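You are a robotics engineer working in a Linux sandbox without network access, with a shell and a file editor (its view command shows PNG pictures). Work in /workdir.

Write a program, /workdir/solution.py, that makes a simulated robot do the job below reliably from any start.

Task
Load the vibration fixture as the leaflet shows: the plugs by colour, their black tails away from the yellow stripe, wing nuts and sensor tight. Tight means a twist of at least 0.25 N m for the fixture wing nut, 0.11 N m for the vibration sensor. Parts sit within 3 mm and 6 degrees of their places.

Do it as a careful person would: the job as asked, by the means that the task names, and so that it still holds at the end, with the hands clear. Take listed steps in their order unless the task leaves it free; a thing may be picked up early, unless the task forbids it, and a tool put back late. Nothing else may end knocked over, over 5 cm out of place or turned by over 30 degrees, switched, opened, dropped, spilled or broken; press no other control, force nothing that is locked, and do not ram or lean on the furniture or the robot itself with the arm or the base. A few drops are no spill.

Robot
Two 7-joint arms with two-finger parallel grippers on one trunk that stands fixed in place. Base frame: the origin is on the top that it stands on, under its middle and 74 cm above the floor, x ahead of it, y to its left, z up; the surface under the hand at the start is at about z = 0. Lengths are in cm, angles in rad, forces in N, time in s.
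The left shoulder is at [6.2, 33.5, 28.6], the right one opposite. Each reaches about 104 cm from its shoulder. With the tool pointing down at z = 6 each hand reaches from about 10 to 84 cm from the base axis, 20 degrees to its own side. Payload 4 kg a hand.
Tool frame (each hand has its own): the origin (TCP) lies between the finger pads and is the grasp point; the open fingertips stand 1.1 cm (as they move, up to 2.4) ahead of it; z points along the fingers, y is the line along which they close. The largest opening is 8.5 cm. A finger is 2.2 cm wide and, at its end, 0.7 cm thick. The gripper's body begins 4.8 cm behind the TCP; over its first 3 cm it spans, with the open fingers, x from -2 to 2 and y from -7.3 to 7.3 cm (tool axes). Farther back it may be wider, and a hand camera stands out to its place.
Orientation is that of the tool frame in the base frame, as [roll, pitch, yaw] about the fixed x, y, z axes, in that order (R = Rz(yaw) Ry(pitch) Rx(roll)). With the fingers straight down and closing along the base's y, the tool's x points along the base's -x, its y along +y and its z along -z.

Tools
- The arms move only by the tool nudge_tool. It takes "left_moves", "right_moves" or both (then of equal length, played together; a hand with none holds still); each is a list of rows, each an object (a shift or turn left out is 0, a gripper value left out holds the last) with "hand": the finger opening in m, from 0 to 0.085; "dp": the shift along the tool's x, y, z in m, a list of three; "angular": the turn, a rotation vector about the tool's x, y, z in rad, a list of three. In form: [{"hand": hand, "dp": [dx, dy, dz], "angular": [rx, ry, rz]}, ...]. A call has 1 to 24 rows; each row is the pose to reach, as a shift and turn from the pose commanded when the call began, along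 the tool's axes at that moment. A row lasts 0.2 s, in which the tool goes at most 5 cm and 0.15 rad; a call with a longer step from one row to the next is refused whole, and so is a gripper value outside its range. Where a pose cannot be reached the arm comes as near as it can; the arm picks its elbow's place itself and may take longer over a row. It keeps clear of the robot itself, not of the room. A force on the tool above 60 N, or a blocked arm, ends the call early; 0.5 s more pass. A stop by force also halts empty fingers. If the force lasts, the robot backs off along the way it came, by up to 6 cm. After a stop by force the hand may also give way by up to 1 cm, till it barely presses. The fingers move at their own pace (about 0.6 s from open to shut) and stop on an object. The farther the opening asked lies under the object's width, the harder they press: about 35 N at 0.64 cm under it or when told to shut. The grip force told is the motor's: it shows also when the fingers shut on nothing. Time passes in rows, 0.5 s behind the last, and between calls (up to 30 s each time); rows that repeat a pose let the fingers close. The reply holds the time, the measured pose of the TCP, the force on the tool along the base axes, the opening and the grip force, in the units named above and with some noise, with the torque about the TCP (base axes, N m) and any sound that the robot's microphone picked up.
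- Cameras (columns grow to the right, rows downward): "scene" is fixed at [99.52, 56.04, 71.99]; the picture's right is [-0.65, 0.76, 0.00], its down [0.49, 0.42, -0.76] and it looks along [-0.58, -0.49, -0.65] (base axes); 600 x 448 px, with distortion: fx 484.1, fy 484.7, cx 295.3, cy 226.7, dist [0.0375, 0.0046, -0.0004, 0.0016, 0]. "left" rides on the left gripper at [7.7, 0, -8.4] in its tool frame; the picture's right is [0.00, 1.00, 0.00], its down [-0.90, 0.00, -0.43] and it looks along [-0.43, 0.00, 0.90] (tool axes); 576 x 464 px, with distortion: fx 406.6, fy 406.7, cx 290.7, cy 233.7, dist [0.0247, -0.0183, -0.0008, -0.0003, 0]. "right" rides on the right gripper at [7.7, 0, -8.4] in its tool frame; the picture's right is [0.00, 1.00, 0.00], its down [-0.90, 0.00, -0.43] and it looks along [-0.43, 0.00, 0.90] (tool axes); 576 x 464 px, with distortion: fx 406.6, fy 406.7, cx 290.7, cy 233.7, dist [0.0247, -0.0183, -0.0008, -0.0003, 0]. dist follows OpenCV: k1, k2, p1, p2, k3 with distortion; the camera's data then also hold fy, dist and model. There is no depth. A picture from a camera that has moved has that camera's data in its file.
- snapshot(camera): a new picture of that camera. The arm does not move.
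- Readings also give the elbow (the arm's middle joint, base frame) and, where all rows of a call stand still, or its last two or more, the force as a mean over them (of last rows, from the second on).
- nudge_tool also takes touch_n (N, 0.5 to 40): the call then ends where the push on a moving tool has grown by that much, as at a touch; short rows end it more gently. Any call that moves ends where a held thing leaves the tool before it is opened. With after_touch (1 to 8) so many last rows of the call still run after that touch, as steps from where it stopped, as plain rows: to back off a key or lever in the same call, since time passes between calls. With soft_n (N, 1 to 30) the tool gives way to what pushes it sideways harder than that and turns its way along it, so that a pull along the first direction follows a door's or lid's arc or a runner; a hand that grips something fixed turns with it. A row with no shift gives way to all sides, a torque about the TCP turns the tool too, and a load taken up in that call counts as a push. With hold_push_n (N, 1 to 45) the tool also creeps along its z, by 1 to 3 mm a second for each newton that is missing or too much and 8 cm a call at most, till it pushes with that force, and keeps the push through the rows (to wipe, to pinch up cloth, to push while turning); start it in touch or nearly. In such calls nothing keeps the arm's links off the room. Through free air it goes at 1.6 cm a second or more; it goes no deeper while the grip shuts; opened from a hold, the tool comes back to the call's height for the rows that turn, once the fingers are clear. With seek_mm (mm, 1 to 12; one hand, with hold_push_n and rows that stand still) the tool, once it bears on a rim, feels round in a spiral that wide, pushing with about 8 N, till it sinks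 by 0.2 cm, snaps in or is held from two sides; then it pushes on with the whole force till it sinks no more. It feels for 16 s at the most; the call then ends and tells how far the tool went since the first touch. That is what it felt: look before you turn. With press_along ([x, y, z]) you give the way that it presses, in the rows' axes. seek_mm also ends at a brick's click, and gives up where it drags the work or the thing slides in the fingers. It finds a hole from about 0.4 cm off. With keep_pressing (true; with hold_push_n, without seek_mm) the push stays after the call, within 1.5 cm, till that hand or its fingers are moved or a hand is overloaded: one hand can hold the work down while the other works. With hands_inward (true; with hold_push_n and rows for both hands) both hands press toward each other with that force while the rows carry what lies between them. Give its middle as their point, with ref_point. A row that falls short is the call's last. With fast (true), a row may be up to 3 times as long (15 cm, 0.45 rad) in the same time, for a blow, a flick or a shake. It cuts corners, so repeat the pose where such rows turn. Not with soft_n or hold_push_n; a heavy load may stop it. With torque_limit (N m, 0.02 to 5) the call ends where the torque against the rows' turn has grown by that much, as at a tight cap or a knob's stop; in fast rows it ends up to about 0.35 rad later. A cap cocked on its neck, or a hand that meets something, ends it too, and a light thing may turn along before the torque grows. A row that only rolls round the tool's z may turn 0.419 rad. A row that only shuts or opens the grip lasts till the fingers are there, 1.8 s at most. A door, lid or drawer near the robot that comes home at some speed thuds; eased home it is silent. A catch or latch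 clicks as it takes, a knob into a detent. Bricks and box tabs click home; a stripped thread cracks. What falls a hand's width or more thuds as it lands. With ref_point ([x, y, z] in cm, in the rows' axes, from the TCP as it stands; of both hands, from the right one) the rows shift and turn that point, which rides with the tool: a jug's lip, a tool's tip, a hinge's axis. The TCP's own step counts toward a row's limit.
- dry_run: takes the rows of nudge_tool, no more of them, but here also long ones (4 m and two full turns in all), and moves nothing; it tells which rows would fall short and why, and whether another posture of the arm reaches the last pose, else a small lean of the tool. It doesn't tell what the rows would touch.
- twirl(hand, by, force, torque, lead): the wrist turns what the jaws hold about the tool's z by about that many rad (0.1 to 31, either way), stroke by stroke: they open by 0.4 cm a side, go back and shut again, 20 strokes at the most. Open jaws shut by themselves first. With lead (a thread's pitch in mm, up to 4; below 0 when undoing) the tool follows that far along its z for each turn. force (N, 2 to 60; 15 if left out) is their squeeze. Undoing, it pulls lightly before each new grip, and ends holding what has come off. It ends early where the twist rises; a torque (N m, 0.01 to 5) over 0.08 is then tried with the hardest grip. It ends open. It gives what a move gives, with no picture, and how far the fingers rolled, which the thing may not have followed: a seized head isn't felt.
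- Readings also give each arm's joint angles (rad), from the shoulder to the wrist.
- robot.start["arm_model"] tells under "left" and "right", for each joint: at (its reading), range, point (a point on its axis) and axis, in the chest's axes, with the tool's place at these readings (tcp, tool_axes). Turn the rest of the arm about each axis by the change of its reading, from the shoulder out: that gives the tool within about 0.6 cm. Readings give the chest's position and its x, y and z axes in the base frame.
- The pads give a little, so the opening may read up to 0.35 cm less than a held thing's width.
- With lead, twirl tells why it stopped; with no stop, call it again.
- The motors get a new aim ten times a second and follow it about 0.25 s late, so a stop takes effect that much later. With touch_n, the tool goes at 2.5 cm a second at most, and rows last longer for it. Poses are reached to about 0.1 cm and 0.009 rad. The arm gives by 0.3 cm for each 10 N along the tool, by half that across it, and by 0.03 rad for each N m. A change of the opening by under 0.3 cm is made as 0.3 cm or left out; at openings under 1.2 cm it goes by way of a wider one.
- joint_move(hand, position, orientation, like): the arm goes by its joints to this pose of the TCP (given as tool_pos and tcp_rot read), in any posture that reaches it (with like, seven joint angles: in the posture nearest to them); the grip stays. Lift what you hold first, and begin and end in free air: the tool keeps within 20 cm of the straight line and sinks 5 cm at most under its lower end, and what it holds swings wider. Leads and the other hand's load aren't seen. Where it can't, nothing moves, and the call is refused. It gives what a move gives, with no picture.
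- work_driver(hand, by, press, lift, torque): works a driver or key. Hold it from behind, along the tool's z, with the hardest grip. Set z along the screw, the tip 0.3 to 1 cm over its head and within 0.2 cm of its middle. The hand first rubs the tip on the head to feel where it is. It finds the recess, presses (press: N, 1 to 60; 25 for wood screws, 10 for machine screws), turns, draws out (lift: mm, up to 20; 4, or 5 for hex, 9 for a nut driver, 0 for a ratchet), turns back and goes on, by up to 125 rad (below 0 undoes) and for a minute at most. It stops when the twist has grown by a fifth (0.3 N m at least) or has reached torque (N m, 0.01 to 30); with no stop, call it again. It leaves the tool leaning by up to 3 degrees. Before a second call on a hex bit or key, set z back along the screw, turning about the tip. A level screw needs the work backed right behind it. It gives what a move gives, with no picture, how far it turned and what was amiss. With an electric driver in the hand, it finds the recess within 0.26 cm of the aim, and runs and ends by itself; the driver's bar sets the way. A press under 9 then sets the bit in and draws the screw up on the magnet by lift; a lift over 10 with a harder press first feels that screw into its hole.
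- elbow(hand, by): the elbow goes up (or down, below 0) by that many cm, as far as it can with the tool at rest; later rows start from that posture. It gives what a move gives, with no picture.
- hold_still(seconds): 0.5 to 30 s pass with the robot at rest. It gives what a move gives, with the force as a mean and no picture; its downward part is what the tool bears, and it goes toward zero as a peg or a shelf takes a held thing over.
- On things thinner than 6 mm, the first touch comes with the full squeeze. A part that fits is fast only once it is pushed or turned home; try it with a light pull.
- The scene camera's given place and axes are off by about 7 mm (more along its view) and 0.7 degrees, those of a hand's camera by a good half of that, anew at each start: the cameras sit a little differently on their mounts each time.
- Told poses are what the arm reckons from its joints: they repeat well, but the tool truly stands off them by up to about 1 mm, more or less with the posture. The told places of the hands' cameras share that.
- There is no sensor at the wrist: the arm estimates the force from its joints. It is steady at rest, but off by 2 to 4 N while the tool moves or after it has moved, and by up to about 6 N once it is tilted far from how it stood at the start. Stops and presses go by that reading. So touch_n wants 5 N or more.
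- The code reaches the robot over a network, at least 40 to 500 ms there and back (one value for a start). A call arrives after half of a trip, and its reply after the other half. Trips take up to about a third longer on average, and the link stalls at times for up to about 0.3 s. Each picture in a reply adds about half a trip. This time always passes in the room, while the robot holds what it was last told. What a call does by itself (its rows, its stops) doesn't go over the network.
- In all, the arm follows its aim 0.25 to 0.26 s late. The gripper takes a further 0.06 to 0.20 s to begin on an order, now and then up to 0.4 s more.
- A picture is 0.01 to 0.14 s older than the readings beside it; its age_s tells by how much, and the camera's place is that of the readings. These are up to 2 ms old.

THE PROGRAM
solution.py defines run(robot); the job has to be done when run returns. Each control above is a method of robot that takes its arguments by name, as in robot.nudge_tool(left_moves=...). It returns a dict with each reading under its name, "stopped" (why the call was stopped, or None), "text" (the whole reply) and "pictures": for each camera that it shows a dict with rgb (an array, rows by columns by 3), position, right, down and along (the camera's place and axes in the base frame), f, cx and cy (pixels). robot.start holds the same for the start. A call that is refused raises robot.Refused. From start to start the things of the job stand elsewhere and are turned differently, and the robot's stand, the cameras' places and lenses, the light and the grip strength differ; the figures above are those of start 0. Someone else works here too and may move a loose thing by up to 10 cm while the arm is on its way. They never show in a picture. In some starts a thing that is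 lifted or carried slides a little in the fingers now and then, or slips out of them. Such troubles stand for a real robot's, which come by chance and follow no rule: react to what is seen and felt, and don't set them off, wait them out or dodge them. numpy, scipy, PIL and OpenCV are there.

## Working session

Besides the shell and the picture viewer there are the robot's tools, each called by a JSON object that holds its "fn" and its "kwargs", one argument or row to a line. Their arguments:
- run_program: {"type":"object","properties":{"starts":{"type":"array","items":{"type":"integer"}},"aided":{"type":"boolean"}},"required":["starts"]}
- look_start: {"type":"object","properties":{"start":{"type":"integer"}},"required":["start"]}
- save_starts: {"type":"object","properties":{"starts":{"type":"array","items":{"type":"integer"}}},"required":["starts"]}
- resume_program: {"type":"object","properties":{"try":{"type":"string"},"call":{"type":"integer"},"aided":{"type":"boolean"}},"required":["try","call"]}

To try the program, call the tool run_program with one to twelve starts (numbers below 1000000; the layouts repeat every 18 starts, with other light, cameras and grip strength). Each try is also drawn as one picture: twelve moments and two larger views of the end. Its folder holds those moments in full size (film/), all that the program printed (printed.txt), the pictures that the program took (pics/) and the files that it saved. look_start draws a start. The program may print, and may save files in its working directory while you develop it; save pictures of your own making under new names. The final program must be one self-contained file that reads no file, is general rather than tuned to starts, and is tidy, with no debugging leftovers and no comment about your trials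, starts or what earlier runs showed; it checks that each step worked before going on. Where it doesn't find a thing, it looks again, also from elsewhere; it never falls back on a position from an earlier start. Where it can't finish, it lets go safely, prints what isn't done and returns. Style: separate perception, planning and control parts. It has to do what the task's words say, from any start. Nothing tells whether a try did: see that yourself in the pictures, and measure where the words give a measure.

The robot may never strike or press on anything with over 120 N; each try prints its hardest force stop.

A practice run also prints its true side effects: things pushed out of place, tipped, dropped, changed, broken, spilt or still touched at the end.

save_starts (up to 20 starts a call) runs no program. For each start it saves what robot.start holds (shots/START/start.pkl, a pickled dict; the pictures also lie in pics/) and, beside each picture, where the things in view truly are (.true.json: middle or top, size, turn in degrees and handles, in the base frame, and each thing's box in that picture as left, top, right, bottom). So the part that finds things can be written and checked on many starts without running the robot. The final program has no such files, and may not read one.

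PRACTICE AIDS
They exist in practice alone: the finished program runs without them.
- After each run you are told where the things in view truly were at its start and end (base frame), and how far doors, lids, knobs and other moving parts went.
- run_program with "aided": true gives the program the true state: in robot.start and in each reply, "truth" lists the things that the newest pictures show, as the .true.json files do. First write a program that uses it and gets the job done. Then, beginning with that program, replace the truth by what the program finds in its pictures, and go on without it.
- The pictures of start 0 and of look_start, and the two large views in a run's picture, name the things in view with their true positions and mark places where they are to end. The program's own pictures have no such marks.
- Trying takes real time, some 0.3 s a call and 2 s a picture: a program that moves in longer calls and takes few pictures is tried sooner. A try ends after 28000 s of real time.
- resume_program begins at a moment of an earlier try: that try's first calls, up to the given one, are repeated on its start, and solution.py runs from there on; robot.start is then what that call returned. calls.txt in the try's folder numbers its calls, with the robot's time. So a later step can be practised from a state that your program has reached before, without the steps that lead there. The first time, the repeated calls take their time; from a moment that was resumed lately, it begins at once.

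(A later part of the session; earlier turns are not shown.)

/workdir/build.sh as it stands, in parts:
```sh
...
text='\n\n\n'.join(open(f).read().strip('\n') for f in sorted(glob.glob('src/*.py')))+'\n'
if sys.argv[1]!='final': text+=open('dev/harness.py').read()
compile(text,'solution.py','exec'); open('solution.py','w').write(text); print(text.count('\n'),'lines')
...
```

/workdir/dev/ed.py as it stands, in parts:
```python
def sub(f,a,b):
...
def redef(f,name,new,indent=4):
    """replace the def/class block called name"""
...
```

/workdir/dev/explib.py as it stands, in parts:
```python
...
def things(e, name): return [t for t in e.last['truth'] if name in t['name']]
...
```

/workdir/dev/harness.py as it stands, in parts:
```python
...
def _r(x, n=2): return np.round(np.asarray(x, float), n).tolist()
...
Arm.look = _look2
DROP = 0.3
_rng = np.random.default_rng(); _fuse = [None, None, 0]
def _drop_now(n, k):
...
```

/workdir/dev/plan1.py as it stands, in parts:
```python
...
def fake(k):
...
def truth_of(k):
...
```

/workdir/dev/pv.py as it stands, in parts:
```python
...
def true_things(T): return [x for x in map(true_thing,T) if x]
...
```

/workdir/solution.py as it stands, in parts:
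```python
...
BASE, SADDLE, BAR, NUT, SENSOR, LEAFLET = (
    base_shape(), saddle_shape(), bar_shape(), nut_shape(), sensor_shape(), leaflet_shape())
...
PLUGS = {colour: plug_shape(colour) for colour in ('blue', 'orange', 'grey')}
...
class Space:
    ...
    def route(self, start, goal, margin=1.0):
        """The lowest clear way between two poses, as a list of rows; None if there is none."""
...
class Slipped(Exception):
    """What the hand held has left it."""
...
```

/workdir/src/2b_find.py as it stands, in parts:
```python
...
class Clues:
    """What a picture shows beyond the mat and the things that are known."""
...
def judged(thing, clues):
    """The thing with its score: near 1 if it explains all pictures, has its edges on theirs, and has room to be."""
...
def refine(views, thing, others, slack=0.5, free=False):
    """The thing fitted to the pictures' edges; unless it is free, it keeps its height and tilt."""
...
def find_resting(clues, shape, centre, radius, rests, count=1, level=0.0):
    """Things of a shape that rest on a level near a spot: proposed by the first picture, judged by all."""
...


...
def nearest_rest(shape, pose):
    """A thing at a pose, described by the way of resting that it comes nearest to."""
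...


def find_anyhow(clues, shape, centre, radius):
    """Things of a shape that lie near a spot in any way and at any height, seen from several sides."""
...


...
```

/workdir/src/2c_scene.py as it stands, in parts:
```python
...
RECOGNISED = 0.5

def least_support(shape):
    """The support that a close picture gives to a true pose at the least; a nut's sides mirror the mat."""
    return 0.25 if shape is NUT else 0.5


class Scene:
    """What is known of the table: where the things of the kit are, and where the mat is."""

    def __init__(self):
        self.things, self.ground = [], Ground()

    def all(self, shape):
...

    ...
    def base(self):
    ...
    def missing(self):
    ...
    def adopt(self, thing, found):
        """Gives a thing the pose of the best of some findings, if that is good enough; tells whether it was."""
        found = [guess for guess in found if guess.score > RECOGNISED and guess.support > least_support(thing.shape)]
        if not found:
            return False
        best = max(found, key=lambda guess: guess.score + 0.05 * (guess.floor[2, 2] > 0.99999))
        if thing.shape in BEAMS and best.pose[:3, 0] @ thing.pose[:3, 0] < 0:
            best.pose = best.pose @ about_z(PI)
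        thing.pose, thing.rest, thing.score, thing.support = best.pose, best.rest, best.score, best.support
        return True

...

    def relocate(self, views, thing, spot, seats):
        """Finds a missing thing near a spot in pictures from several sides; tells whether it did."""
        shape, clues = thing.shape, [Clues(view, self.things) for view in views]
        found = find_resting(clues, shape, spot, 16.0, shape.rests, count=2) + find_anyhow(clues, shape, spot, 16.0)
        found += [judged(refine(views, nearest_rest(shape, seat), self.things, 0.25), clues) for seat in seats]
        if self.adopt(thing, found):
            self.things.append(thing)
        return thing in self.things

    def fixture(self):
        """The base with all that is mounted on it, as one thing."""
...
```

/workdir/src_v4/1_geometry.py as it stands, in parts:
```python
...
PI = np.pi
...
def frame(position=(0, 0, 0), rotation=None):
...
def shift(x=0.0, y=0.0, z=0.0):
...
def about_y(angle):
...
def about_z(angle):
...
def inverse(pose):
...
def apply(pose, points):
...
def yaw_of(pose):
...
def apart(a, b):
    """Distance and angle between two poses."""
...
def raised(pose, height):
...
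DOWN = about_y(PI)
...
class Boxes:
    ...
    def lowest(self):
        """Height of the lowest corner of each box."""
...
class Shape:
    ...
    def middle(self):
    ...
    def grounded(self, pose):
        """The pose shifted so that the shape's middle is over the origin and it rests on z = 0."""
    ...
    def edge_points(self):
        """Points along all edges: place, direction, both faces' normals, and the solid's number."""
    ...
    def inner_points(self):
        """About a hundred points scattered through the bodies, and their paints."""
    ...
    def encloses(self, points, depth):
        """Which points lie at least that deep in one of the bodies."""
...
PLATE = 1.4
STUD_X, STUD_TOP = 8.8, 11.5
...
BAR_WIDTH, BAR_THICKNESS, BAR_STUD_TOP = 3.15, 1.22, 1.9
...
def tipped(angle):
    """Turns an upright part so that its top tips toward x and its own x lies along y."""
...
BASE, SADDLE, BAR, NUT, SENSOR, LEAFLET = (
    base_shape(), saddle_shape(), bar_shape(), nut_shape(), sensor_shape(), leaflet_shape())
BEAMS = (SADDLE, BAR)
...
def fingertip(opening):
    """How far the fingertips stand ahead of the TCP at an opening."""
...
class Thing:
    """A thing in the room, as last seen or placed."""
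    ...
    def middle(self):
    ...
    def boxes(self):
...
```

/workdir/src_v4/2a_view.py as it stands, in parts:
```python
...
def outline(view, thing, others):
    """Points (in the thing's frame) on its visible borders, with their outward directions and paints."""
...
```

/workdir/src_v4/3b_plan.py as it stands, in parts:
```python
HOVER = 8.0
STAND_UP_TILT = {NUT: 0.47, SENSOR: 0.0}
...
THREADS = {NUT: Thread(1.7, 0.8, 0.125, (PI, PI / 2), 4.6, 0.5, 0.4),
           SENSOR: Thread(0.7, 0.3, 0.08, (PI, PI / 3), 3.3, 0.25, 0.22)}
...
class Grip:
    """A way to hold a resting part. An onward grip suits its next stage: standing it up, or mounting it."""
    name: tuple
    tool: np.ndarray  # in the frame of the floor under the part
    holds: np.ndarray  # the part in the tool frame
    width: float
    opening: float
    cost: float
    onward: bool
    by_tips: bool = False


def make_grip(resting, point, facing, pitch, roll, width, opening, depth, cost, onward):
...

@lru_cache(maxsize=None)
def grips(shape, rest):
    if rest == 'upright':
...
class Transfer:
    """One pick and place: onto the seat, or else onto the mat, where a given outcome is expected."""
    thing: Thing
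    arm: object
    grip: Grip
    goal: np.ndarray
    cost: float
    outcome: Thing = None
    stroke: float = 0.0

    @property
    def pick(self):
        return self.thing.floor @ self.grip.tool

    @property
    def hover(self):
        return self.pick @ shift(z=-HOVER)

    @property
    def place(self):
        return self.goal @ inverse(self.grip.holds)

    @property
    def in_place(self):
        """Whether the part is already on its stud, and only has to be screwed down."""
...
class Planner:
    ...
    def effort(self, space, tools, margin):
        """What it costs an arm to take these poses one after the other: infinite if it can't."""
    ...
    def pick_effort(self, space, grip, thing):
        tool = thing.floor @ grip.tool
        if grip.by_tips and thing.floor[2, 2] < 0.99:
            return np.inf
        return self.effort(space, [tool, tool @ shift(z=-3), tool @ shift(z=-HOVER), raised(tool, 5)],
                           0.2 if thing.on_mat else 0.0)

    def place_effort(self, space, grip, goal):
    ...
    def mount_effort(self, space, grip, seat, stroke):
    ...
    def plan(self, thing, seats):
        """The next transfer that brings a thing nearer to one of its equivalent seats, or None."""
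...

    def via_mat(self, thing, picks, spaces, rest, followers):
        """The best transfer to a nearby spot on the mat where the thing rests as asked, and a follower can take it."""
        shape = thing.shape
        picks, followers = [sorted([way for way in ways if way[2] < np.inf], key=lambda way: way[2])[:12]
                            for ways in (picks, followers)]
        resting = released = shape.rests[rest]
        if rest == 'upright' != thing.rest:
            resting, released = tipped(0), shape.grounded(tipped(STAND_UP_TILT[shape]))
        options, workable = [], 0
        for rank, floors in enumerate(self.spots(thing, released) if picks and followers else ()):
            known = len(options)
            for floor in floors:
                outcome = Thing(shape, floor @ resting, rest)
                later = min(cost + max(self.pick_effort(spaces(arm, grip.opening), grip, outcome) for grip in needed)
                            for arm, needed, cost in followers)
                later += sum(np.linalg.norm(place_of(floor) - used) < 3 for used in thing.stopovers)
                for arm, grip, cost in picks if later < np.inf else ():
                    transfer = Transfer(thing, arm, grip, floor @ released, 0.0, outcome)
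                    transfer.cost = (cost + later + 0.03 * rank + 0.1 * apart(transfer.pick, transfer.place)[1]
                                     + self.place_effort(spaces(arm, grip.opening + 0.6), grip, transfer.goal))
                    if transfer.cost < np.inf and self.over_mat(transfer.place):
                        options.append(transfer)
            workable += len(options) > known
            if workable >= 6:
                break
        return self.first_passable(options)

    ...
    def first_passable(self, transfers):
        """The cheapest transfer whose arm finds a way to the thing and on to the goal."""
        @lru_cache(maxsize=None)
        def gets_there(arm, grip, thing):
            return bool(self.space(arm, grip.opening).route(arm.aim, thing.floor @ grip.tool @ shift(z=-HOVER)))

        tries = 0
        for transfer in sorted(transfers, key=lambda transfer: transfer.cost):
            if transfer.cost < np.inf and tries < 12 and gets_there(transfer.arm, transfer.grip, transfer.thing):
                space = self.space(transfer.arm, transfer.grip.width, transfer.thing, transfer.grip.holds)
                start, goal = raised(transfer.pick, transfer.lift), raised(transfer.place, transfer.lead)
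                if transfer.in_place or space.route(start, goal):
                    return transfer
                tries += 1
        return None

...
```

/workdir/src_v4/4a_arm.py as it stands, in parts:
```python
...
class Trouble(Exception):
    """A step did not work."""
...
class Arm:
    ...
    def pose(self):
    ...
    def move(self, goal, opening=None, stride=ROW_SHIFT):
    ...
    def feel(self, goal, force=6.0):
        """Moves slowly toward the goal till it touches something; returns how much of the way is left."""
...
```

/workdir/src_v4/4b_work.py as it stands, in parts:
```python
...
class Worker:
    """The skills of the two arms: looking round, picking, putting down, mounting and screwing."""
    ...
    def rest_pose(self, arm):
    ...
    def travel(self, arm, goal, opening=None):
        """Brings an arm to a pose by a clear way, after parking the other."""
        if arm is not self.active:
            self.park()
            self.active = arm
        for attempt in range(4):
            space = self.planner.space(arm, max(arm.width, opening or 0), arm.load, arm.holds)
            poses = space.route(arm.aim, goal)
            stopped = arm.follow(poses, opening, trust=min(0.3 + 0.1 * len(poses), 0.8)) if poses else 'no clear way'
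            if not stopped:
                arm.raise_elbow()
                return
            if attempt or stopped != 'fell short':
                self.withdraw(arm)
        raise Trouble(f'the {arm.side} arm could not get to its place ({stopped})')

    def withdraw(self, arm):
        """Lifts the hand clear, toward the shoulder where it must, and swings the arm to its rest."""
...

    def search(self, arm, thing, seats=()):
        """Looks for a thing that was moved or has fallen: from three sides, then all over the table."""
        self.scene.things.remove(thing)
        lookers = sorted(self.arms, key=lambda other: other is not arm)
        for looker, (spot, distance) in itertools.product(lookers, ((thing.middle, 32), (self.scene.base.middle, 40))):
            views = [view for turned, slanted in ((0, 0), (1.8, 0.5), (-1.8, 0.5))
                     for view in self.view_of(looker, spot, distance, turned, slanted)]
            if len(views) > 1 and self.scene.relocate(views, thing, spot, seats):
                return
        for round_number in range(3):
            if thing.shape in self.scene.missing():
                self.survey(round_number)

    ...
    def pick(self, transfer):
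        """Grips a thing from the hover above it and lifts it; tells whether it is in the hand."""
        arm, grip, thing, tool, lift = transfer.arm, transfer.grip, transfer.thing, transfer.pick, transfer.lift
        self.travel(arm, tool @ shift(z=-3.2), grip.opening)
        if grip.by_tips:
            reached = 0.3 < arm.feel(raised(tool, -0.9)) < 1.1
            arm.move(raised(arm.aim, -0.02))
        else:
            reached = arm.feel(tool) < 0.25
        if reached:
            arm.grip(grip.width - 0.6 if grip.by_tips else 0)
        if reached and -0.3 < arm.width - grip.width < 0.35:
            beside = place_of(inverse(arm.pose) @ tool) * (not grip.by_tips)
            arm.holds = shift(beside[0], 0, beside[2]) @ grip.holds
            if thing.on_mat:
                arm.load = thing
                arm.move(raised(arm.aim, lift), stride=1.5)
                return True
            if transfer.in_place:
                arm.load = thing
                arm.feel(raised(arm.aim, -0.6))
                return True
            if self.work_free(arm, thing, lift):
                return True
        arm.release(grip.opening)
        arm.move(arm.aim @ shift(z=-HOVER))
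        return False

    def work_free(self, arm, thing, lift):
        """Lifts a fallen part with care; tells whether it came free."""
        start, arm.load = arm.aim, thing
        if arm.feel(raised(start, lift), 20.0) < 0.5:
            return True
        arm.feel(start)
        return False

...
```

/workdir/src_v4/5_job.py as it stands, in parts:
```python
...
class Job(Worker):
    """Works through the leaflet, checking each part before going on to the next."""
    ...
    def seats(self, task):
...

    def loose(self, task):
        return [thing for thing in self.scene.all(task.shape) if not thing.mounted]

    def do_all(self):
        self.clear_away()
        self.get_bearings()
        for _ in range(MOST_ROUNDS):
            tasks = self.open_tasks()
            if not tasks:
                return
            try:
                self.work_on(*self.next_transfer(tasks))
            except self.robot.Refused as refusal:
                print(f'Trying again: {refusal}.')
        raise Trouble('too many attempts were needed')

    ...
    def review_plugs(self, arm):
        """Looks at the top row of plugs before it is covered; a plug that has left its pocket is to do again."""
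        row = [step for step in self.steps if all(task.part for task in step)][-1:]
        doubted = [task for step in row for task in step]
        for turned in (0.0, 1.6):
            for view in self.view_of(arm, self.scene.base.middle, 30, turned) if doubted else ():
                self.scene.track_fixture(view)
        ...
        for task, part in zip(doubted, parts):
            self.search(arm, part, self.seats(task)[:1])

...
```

```bash
cd /workdir && python - <<'E'
exec(open('dev/ed.py').read())
redef('2c_scene.py','least_support','''
def least_support(shape):
    """The support that a close picture gives to a true pose at the least; a nut's sides mirror the mat."""
    return 0.25 if shape is NUT else 0.5


def convincing(thing):
    """Whether a finding can be believed; among the fixture's greys a nut is told by its outline."""
    by_outline = thing.shape is NUT and thing.support > 0.75
    return thing.score > (0.3 if by_outline else RECOGNISED) and thing.support > least_support(thing.shape)
''',0)
sub('2c_scene.py','found = [guess for guess in found if guess.score > RECOGNISED and guess.support > least_support(thing.shape)]','found = list(filter(convincing, found))')
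redef('2c_scene.py','relocate','''
    def relocate(self, views, thing, spot, likely):
        """Finds a missing thing near a spot, or at a likely pose, in pictures from several sides; tells if it did."""
        shape, clues = thing.shape, [Clues(view, self.things) for view in views]
        found = find_resting(clues, shape, spot, 16.0, shape.rests, 2) + find_anyhow(clues, shape, spot, 16.0)
        for level in [PLATE] + [bar.pose[2, 3] + BAR_THICKNESS for bar in self.all(BAR) if bar.mounted]:
            found += filter(self.bears, find_resting(clues, shape, self.base.middle, 12.0, shape.rests, 2, level))
        found += [judged(refine(views, nearest_rest(shape, pose), self.things, 0.25), clues) for pose in likely]
        if self.adopt(thing, found):
            self.things.append(thing)
        return thing in self.things

    def bears(self, thing):
        """Whether the fixture is right under a thing's middle."""
        under = apply(thing.floor, [(0, 0, -0.3)])
        return any(part.shape.encloses(apply(inverse(part.pose), under), 0.0)[0] for part in self.stack)
''')
sub('4b_work.py','def search(self, arm, thing, seats=()):','def search(self, arm, thing, likely=()):')
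sub('4b_work.py','self.scene.relocate(views, thing, spot, seats)','self.scene.relocate(views, thing, spot, likely)')
s=open('src/5_job.py').read()
s=s.replace('self.seats(task)[:1])','self.landings(task))')
s=s.replace('''    def loose(self, task):''','''    def landings(self, task):
        """The poses that a part would take if it fell right onto its seat or stud."""
        if task.shape in THREADS:
            return [raised(seat, THREADS[task.shape].entry) for seat in self.seats(task)[:task.turns // 2]]
        return self.seats(task)[:1]

    def loose(self, task):''')
s=s.replace('''            if not tasks:
                return
            try:''','''            if not tasks:
                return
            for shape in {task.shape for task in tasks} & set(self.scene.missing()):
                raise Trouble(f'a {shape.name} is nowhere to be seen')
            try:''')
open('src/5_job.py','w').write(s)
E
cat dev/plan2.py
```

```text
__name__='x'
exec(open('/workdir/dev/plan1.py').read())
for k in map(int,sys.argv[1:]):
    r=fake(k); j=Job(r); T=true_things(truth_of(k)); sc=j.scene; sc.things=T; t0=time.time()
    rng=np.random.default_rng(k)
    P=sc.ground.points; lf=sc.all(LEAFLET)[0]
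    m=(P[...,0]>3)&(P[...,0]<88)&(P[...,1]<40)&(P[...,1]>(-58 if abs(lf.middle[0])>55 and k in(11,14,15) else -38)); loc=apply(inverse(lf.pose),P)
    sc.ground.mat[:]=m&~((abs(loc[...,0])<24)&(loc[...,1]>0))
    for a in j.arms: a.aim=j.rest_pose(a)
    line=f'{k}:'
    for step in j.steps:
        j.current=None
        for n in range(12):
            tasks=[t for t in step if t.part is None]
            if not tasks: break
            try: task,tr=j.next_transfer(tasks)
            except Trouble as e: line+=f' FAIL({tasks[0].name})'; t=[t for t in sc.all(tasks[0].shape) if not t.mounted][0]; t.pose=j.seats(tasks[0])[0]; t.mounted=True; tasks[0].part=t; continue
            j.current=th=tr.thing
            for a in j.arms: a.aim=j.rest_pose(a)
            tr.arm.aim=raised(tr.place,8)
            line+=f" {task.name.split()[-1][:3]}{tr.arm.side[0].upper()}{'' if not tr.outcome else '>'+tr.outcome.rest[:2]}{'q'*(0<tr.stroke<3)}:{tr.cost:.0f}"
            if tr.outcome: th.pose,th.rest=tr.outcome.pose,tr.outcome.rest
            else: th.pose=j.seats(task)[0] if th.shape is SADDLE else tr.goal; th.mounted=True; task.part=th
    print(line,f'{time.time()-t0:.0f}s',flush=True)
```

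```bash
cd /workdir && cat dev/plan1.py | head -30; cat > dev/fall.py <<'E'
__name__='x'
exec(open('/workdir/dev/plan1.py').read())
def setup(k,upto):
    r=fake(k); j=Job(r); sc=j.scene; sc.things=true_things(truth_of(k))
    P=sc.ground.points; lf=sc.all(LEAFLET)[0]
    m=(P[...,0]>3)&(P[...,0]<88)&(P[...,1]<40)&(P[...,1]>(-58 if abs(lf.middle[0])>55 and k in(11,14,15) else -38)); loc=apply(inverse(lf.pose),P)
    sc.ground.mat[:]=m&~((abs(loc[...,0])<24)&(loc[...,1]>0))
    for a in j.arms: a.aim=j.rest_pose(a)
    T=[t for s in j.steps for t in s]
    for t in T[:upto]:
        th=j.loose(t)[0]; th.pose=j.seats(t)[0]; th.mounted=True; t.part=th
        if th.shape is NUT: th.rest='upright'
    return j,T[upto]
def sample(j,task,rng,level):
    sc=j.scene; th=j.loose(task)[0]; S=th.shape
    while True:
        rest=rng.choice(list(S.rests)); p=sc.base.pose@shift(rng.uniform(-10.4,10.4),rng.uniform(-5.4,5.4),level)@about_z(rng.uniform(-PI,PI))@S.rests[rest]
        t=Thing(S,p,str(rest))
        if level>0 and not sc.bears(t): continue
        pts=apply(p,np.vstack([S.corners,S.inner_points[0]]))
        if any(o.shape.encloses(apply(inverse(o.pose),pts),0.03).any() for o in sc.stack): continue
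        th.pose,th.rest=p,str(rest); return th
if __name__=='x' and len(sys.argv)>1:
    rng=np.random.default_rng(1)
    for upto,level,n in ((11,PLATE,16),(9,PLATE,16),(11,9.82,6),(9,9.82,8),(5,PLATE,8)):
        out=[]; t0=time.time()
        for i in range(n):
            k=int(rng.integers(18)); j,task=setup(k,upto); th=sample(j,task,rng,level); j.current=th
            tr=j.planner.plan(th,j.seats(task)); l=apply(inverse(j.scene.base.pose),th.middle)
            out.append(f"{'ok' if tr else 'NO'}:{k}:{th.rest[:8]}({l[0]:.0f},{l[1]:.1f})")
        print(task.name,level,sum(o[0]=='o' for o in out),'/',n,f'{time.time()-t0:.0f}s',[o for o in out if o[0]=='N'],flush=True)
E
timeout 560 python dev/fall.py go
```

```text
exec(open('/workdir/dev/pv.py').read())
class R: pass
def fake(k):
    r=R(); r.start=pickle.load(open(f'/workdir/shots/{k}/start.pkl','rb')); return r
import json
def truth_of(k):
    T={}
    for f in glob.glob(f'/workdir/shots/{k}/pics/*.true.json'):
        d=json.load(open(f)); d=d if isinstance(d,list) else d.get('things',d)
        for t in d: T[t['name'],tuple(t['centre'])]=t
    return list(T.values())
if __name__=='__main__':
    print(open(glob.glob('/workdir/shots/0/pics/*.true.json')[0]).read()[:300])
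    for k in range(18): print(k,len(true_things(truth_of(k))),end='; ')
vibration sensor 1.4 2 / 16 9s ['NO:8:level(-5,-3.7)', 'NO:9:upright(2,4.5)', 'NO:12:upright(-1,-4.7)', 'NO:13:level(7,3.9)', 'NO:5:level(-5,-5.3)', 'NO:4:upright(6,5.0)', 'NO:11:upright(3,3.4)', 'NO:17:upright(-6,5.4)', 'NO:2:upright(-3,-4.2)', 'NO:7:upright(2,4.5)', 'NO:6:upright(-6,5.3)', 'NO:14:upright(8,-5.2)', 'NO:3:upright(-0,-4.0)', 'NO:2:upright(2,-5.0)']
left wing nut 1.4 2 / 16 3s ['NO:6:rolled l(10,4.9)', 'NO:6:upright(7,4.7)', 'NO:1:level(-3,-4.4)', 'NO:6:rolled r(-1,4.2)', 'NO:7:nose dow(7,-4.7)', 'NO:0:rolled r(-9,4.6)', 'NO:7:nose dow(6,4.5)', 'NO:14:nose dow(-7,-5.1)', 'NO:12:rolled l(3,4.8)', 'NO:17:inverted(-9,-3.6)', 'NO:13:nose dow(2,5.0)', 'NO:11:inverted(6,3.6)', 'NO:2:level(7,4.6)', 'NO:14:rolled l(-3,5.1)']
vibration sensor 9.82 6 / 6 13s []
left wing nut 9.82 8 / 8 8s []
upper grey plug 1.4 6 / 8 9s ['NO:17:level(-1,-4.2)', 'NO:3:level(-9,-3.7)']
```

```bash
cd /workdir && python - <<'E'
exec(open('dev/ed.py').read())
sub('3b_plan.py','''    by_tips: bool = False
''','''    by_tips: bool = False
    rough: bool = False  # the part may settle in the fingers, and is drawn out along them
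''')
sub('3b_plan.py','''@lru_cache(maxsize=None)
def grips(shape, rest):''','''def rough_grips(thing, heading):
    """Slanting grips from all round a small part that has fallen into a tight place."""
    points = apply(thing.pose, thing.shape.edge_points[0])
    for facing, pitch, aside, depth in itertools.product(
            range(12), (0, 0.3, -0.3, 0.55, -0.55, 0.8, -0.8, 1.05, -1.05), (0, 0.6, -0.6), (0.6, 0.25)):
        tips = frame(thing.middle) @ about_z(heading + facing * PI / 6) @ DOWN @ about_y(pitch) @ shift(aside, 0, depth)
        tips = raised(tips, max(points[:, 2].min() + 0.17 + 1.1 * abs(np.sin(pitch)) - tips[2, 3], 0))
        local = apply(inverse(tips), points)
        caught = local[(abs(local[:, 0]) < 1.1) & (local[:, 2] < 0), 1]
        if len(caught) > len(points) / 4:
            width = np.ptp(caught)
            tool = tips @ shift(0, caught.min() + width / 2, -fingertip(width))
            yield Grip((facing, pitch, aside), inverse(thing.floor) @ tool, inverse(tool) @ thing.pose, width,
                       width + 0.7, 2 + width + abs(pitch) + abs(aside) - 2 * depth, False, rough=True)


@lru_cache(maxsize=None)
def grips(shape, rest):''')
sub('3b_plan.py','''    @property
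    def lift(self):
        """How far the part is lifted straight up; one that has fallen has to clear the fixture."""
        return 3.0 if self.thing.on_mat else max(3.0, STUD_TOP + 0.7 - self.thing.boxes.lowest().min())
''','''    @property
    def lift(self):
        """The shift that takes the part out; one that has fallen has to clear the fixture."""
        if self.grip.rough:
            return frame(-HOVER * self.pick[:3, 2])
        return shift(z=3.0 if self.thing.on_mat else max(3.0, STUD_TOP + 0.7 - self.thing.boxes.lowest().min()))
''')
sub('3b_plan.py','start, goal = raised(transfer.pick, transfer.lift), raised','start, goal = transfer.lift @ transfer.pick, raised')
sub('3b_plan.py','''        return self.effort(space, [tool, tool @ shift(z=-3), tool @ shift(z=-HOVER), raised(tool, 5)],
                           0.2 if thing.on_mat else 0.0)
''','''        tools = [tool, tool @ shift(z=-3), tool @ shift(z=-HOVER)] + [raised(tool, 5)] * (not grip.rough)
        return self.effort(space, tools, 0.2 if thing.on_mat else 0.0)
''')
redef('3b_plan.py','plan','''
    def picks(self, thing, some_grips, spaces):
        """The arms and grips that can take a thing, with their costs."""
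        picks = []
        for arm, grip in itertools.product(self.arms, some_grips):
            cost = self.pick_effort(spaces(arm, grip.opening), grip, thing)
            if cost < np.inf:
                distance, angle = apart(arm.aim, thing.floor @ grip.tool @ shift(z=-HOVER))
                cost += grip.cost + 2 * thing.failed_grips.count(grip.name) + min(0.1 * distance + angle, 1.0)
                picks.append((arm, grip, cost))
        return picks

    def plan(self, thing, seats):
        """The next transfer that brings a thing nearer to one of its equivalent seats, or None."""
        shape, rest = thing.shape, 'upright' if thing.rest == 'upright' else 'level'
        spaces = lru_cache(maxsize=None)(lambda arm, opening: self.space(arm, opening, thing))
        picks = self.picks(thing, grips(shape, thing.rest), spaces)
        onward = [pick for pick in picks if pick[1].onward]
        if shape in STAND_UP_TILT and rest != 'upright':
            direct = self.via_mat(thing, onward * thing.on_mat, spaces, shape.grounded(tipped(STAND_UP_TILT[shape])),
                                  Thing(shape, tipped(0), 'upright'), self.followers(shape, 'upright'))
            followers = self.followers(shape, 'level')
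        else:
            endings = {(arm, grip): self.endings(shape, arm, grip, seats, spaces)
                       for arm, grip in itertools.product(self.arms, grips(shape, thing.rest)) if grip.onward}
            transfers = [Transfer(thing, arm, grip, seat, cost + more, stroke=stroke)
                         for arm, grip, cost in onward for more, seat, stroke in endings[arm, grip]]
            direct = self.first_passable([transfer for transfer in transfers if thing.on_mat or transfer.in_place])
            followers = [(arm, [grip], grip.cost + min(end[0] for end in ends))
                         for (arm, grip), ends in endings.items()]
        if direct and (direct.cost < 4.0 or direct.in_place):
            return direct
        resting = Thing(shape, shape.rests[rest], rest)
        staged = self.via_mat(thing, picks, spaces, resting.pose, resting, followers)
        if shape not in BEAMS and not thing.on_mat and (not staged or staged.grip.name in thing.failed_grips):
            picks = self.picks(thing, list(rough_grips(thing, yaw_of(self.scene.base.pose))), spaces)
            staged = self.via_mat(thing, picks, spaces, shape.grounded(thing.pose), resting, followers) or staged
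        if staged:
            staged.cost += 3.0 + len(thing.stopovers)
        return min(filter(None, (direct, staged)), key=lambda transfer: transfer.cost, default=None)

    def endings(self, shape, arm, grip, seats, spaces):
        """The ways to mount a part from a grip: effort, seat and, for a screwed part, the stroke."""
        thread = THREADS.get(shape)
        space = spaces(arm, thread.opening if thread else grip.opening)
        return [(self.mount_effort(space, grip, seat, stroke), seat, stroke)
                for seat in seats for stroke in (thread.strokes if thread else [0])]
''')
sub('3b_plan.py','''    def via_mat(self, thing, picks, spaces, rest, followers):
        """The best transfer to a nearby spot on the mat where the thing rests as asked, and a follower can take it."""
        shape = thing.shape
        picks, followers = [sorted([way for way in ways if way[2] < np.inf], key=lambda way: way[2])[:12]
                            for ways in (picks, followers)]
        resting = released = shape.rests[rest]
        if rest == 'upright' != thing.rest:
            resting, released = tipped(0), shape.grounded(tipped(STAND_UP_TILT[shape]))
''','''    def via_mat(self, thing, picks, spaces, released, resting, followers):
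        """The best transfer to a nearby spot on the mat from which a follower can take the thing on.

        How it is released there, and how it is resting afterward, is given in the spot's frame.
        """
        picks, followers = [sorted([way for way in ways if way[2] < np.inf], key=lambda way: way[2])[:12]
                            for ways in (picks, followers)]
''')
sub('3b_plan.py','outcome = Thing(shape, floor @ resting, rest)','outcome = Thing(thing.shape, floor @ resting.pose, resting.rest)')
sub('4b_work.py','if reached and -0.3 < arm.width - grip.width < 0.35:','if reached and (0.3 if grip.rough else grip.width - 0.3) < arm.width < grip.width + 0.35:')
sub('4b_work.py','arm.move(raised(arm.aim, lift), stride=1.5)','arm.move(lift @ arm.aim, stride=1.5)')
sub('4b_work.py','if arm.feel(raised(start, lift), 20.0) < 0.5:','if arm.feel(lift @ start, 20.0) < 0.5:')
E
timeout 580 python dev/fall.py go
```

```text
vibration sensor 1.4 10 / 16 26s ['NO:9:upright(2,4.5)', 'NO:13:level(7,3.9)', 'NO:11:upright(3,3.4)', 'NO:17:upright(-6,5.4)', 'NO:7:upright(2,4.5)', 'NO:6:upright(-6,5.3)']
left wing nut 1.4 9 / 16 14s ['NO:6:rolled r(-1,4.2)', 'NO:7:nose dow(6,4.5)', 'NO:12:rolled l(3,4.8)', 'NO:13:nose dow(2,5.0)', 'NO:11:inverted(6,3.6)', 'NO:2:level(7,4.6)', 'NO:14:rolled l(-3,5.1)']
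vibration sensor 9.82 6 / 6 13s []
left wing nut 9.82 8 / 8 9s []
upper grey plug 1.4 8 / 8 13s []
```

```bash
cd /workdir && grep -n -B12 -A6 "no clear way" runs/028_start17/log.txt | cut -c1-230 | head -60; cat runs/028_start17/printed.txt | head -20
```

```text
Looking for it: the orange plug slipped out of the fingers.
Looking for it: the grey plug slipped out of the fingers.
Looking for it: the wing nut slipped out of the fingers.
Looking for it: the wing nut slipped out of the fingers.
Looking for it: the wing nut slipped out of the fingers.
Looking for it: the wing nut slipped out of the fingers.
Trying again: the left arm could not get to its place (no clear way).
```

```bash
cd /workdir && n=$(grep -n "withdraw left" runs/028_start17/log.txt | tail -4 | head -1 | cut -d: -f1); sed -n "$((n-8)),$((n+26))p" runs/028_start17/log.txt | cut -c1-220
```

```text
  . 1071.7 nudge r 2  [46.39, 1.98, 19.63] w 3.28 F [-0.8, 1.3, -1.0] Mz -0.25 q [-1.3, 0.9, -0.2]  e [-0.03, -0.01, -0.01] [2.0, -1.0, -9.0]
  . 1072.5 nudge r 1  [46.39, 1.98, 19.64] w 3.28 F [-0.5, 1.3, -1.1] Mz -0.26 q [-1.3, 0.9, -0.2]  e [-0.03, -0.01, 0.0] [0.0, -0.0, -9.0]
  track_fixture v88 -> True  d[0.01, 0.04, 0.0] r[0.0, 0.0, -0.3] sup0.80 TRUE [50.4, 9.9, 5.7] yaw -117.0 tilt 0 z [0.0, 11.5] cpu0.3
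  track_turn v88 <wing nut upright [46.51, 2.15, 10.83] yaw -82.1 t0 s0.52/0.79> -> None  d[0.0, 0.0, 0.0] r[0.0, 0.0, 34.8] sup0.79 TRUE [46.4, 2.0, 10.9] yaw -82.0 tilt 0 z [9.8, 11.9] cpu0.2
=> mount True
next_transfer [vibration sensor] -> [vibration sensor,<T left <sensor level [41.43, -10.61, 0.92] yaw 25.2 t0 s0.89/0.88> grip [0.01, 3.14, 0.79, 0.0, 1.74] to [33.0, -5.0, 0.0] upright st0.0 c3.8>]  cpu1.2
. 1078.3 nudge r 16 h8.5  [29.5, -55.13, 41.95] w 8.5 F [-1.3, 0.8, -1.9] Mz -0.25 q [-1.9, 0.5, -0.7]  e [-0.45, 0.01, -0.09] [1.0, -1.0, -10.0]
. 1080.4 elbow r 0 {'by': 5.954329581600987} [29.56, -55.0, 41.97] w 8.5 F [-1.4, 1.7, -0.8] Mz -0.12 q [-1.3, 0.2, -0.2]  e [-0.03, 0.13, 0.0] [-0.0, 0.0, -3.0]
withdraw left
  . 1082.3 nudge l 1  [29.97, 54.99, 41.98] w 8.53 F [1.4, 1.3, -0.7] Mz 0.09 q [1.5, 0.2, -0.2]  e [-0.07, 0.06, -0.12] [2.0, -1.0, -2.0]
  . 1083.1 nudge l 1  [29.98, 54.99, 41.99] w 8.53 F [1.1, 1.4, -0.4] Mz 0.08 q [1.5, 0.2, -0.2]  e [-0.06, 0.06, -0.11] [2.0, -1.0, -2.0]
  . 1088.1 joint l 0  [29.97, 54.98, 42.01] w 8.53 F [1.3, 2.3, -0.7] Mz 0.14 q [0.0, 0.0, 0.0]  e [-0.07, 0.02, -0.03] [-0.0, 3.0, -0.0]
withdraw left
  . 1089.2 nudge l 1  [29.98, 54.98, 42.01] w 8.53 F [1.2, 2.2, -0.6] Mz 0.13 q [0.0, 0.0, 0.0]  e [-0.06, 0.02, -0.03] [-0.0, 3.0, -0.0]
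  . 1090.1 nudge l 1  [29.97, 54.98, 42.01] w 8.53 F [1.3, 2.2, -0.7] Mz 0.15 q [0.0, 0.0, 0.0]  e [-0.07, 0.02, -0.03] [-0.0, 3.0, -0.0]
  . 1090.9 joint l 0  [29.98, 54.98, 42.01] w 8.53 F [1.3, 2.1, -0.5] Mz 0.13 q [0.0, 0.0, 0.0]  e [-0.06, 0.02, -0.03] [-0.0, 3.0, -0.0]
withdraw left
  . 1092.1 nudge l 1  [29.98, 54.98, 42.01] w 8.53 F [1.4, 2.0, -0.7] Mz 0.14 q [0.0, 0.0, 0.0]  e [-0.06, 0.02, -0.03] [-0.0, 3.0, -0.0]
  . 1092.9 nudge l 1  [29.97, 54.98, 42.01] w 8.53 F [1.5, 2.1, -0.8] Mz 0.14 q [0.0, 0.0, 0.0]  e [-0.07, 0.02, -0.03] [-0.0, 3.0, -0.0]
  . 1093.8 joint l 0  [29.97, 54.98, 42.01] w 8.53 F [1.3, 2.1, -0.6] Mz 0.14 q [0.0, 0.0, 0.0]  e [-0.07, 0.02, -0.03] [-0.0, 3.0, -0.0]
withdraw left
  . 1094.9 nudge l 1  [29.98, 54.98, 42.01] w 8.53 F [1.4, 2.1, -0.7] Mz 0.13 q [0.0, 0.0, 0.0]  e [-0.06, 0.02, -0.03] [-0.0, 3.0, -0.0]
  . 1095.7 nudge l 1  [29.97, 54.98, 42.01] w 8.53 F [1.4, 2.0, -0.6] Mz 0.13 q [0.0, 0.0, 0.0]  e [-0.07, 0.02, -0.03] [-0.0, 3.0, -0.0]
  . 1096.6 joint l 0  [29.98, 54.98, 42.01] w 8.53 F [1.3, 2.2, -0.5] Mz 0.13 q [0.0, 0.0, 0.0]  e [-0.06, 0.02, -0.03] [-0.0, 3.0, -0.0]
next_transfer [vibration sensor] -> [vibration sensor,<T left <sensor level [41.43, -10.61, 0.92] yaw 25.2 t0 s0.89/0.88> grip [0.01, 0.0, -0.79, 0.0, 1.74] to [41.0, -5.0, 0.0] upright st0.0 c4.2>]  cpu1.9
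. 1103.0 nudge l 19 h3.3  [43.0, -9.94, 10.54] w 3.28 F [-0.7, 1.5, -1.0] Mz 0.09 q [-0.5, 0.4, -1.6]  e [-0.05, -0.03, -0.17] [4.0, -0.0, -3.0]
inspect left <sensor level [41.43, -10.61, 0.92] yaw 25.2 t0 s0.89/0.88>
  . 1103.8 nudge l 1  [43.0, -9.9, 10.67] w 3.28 F [-0.4, 1.7, -1.9] Mz 0.03 q [-0.5, 0.4, -1.6]  e [-0.01, 0.03, 0.1] [-3.0, -1.0, 0.0]
  recognise [v89] <sensor level [41.32, -10.66, 0.92] yaw 24.8 t0 s0.87/0.78> -> True  d[0.01, -0.01, -0.12] r[-0.0, -0.4, 0.0] sup0.78 TRUE [41.4, -10.7, 0.9] yaw 25.0 tilt 92 z [-0.1, 1.9] cpu0.3
=> inspect True
next_transfer [vibration sensor] -> [vibration sensor,<T left <sensor level [41.32, -10.66, 0.92] yaw 24.8 t0 s0.87/0.78> grip [0.01, 0.0, -0.79, 0.0, 1.74] to [41.0, -5.0, 0.0] upright st0.0 c4.2>]  cpu1.9
pick <T left <sensor level [41.32, -10.66, 0.92] yaw 24.8 t0 s0.87/0.78> grip [0.01, 0.0, -0.79, 0.0, 1.74] to [41.0, -5.0, 0.0] upright st0.0 c4.2>
  . 1108.1 nudge l 6 h3.3  [44.99, -8.93, 5.1] w 3.28 F [1.0, 2.3, -0.5] Mz 0.28 q [-0.7, 0.1, -1.1]  e [-0.01, 0.09, 0.13] [-5.0, -4.0, 1.0]
  . 1110.1 elbow l 0 {'by': 3.55805470313539} [44.94, -8.95, 5.06] w 3.28 F [1.0, 2.0, -0.7] Mz 0.24 q [-0.7, 0.0, -1.1]  e [-0.05, -0.0, -0.01] [1.0, -3.0, -1.0]
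  . 1112.1 nudge l 7 {'touch_n': 6.0} [42.96, -10.0, 2.64] w 3.28 F [0.5, 1.7, 0.1] Mz 0.28 q [-0.7, 0.0, -1.1]  e [0.02, -0.03, -0.06] [0.0, 2.0, 1.0]
```

```bash
cd /workdir && python - <<'E'
exec(open('dev/ed.py').read())
sub('4b_work.py','''            if attempt or stopped != 'fell short':
                self.withdraw(arm)
''','''            if not poses and opening is not None and arm.width > opening + 0.3:
                arm.grip(opening)
            elif attempt or stopped != 'fell short':
                self.withdraw(arm)
''')
sub('dev/harness.py','DROP = 0.3\n','''DROP = 0.0
OVER = {NUT: 0.55, SENSOR: 0.65, SADDLE: 0.0, BAR: 0.0, **{s: 0.1 for s in PLUGS.values()}}
_sight = Worker.sight
def _sight2(self, transfer, seat):
    """practice only: let the part fall somewhere over the fixture"""
    arm, thing = transfer.arm, transfer.thing
    if _rng.random() < OVER.get(thing.shape, 0):
        for _ in range(10):
            spot = apply(self.scene.base.pose, (_rng.uniform(-10, 10), _rng.uniform(-5, 5), 0))
            pose = raised(seat(), transfer.lead); pose[:2, 3] = spot[:2]; goal = pose @ inverse(arm.holds)
            if self.planner.space(arm, arm.width + 1, thing, arm.holds).route(arm.aim, goal):
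                self.travel(arm, goal); P('INJECTED at', _r(apply(inverse(self.scene.base.pose), spot), 1))
                arm.load = None; arm.grip(arm.width + 1.0); thing.pose = pose
                raise Slipped(f'INJECTED {thing.shape.name}')
    return _sight(self, transfer, seat)
Worker.sight = _sight2
''')
E
./build.sh dev && python -m pyflakes solution.py | head; timeout 500 python dev/plan2.py 0 4 11 14
```

```text
2333 lines
0: sadL:2 pluR:2 pluR:2 pluL:2 sadL:1 pluL:4 pluL>le:6 pluL:1 pluL:2 barR:2 nutL>up:3 nutL:2 nutR>up:4 nutL:2 senL>up:3 senL:2 12s
4: sadL:2 pluR:2 pluR:2 pluR:2 sadR>le:6 sadL:1 pluL:2 pluL:2 pluL:2 barL:2 nutR>up:5 nutL:2 nutL>le:8 nutL>up:3 nutR:3 senL>le:6 senL>up:3 senL:2 12s
11: sadL:3 pluL:2 pluL:3 pluR:4 sadR:3 pluR:3 pluR:3 pluL>le:6 pluL:2 barL:3 nutL:2 nutR>up:3 nutL:2 senR>up:5 senL:2 9s
14: sadR:2 pluL:2 pluL:2 pluR:3 sadR:1 pluL:4 pluR:4 pluL:3 barR:2 nutL:2 nutR>up:4 nutL:2 senL>le:6 senL>up:3 senL:2 8s
python3.13: No module named pyflakes
```

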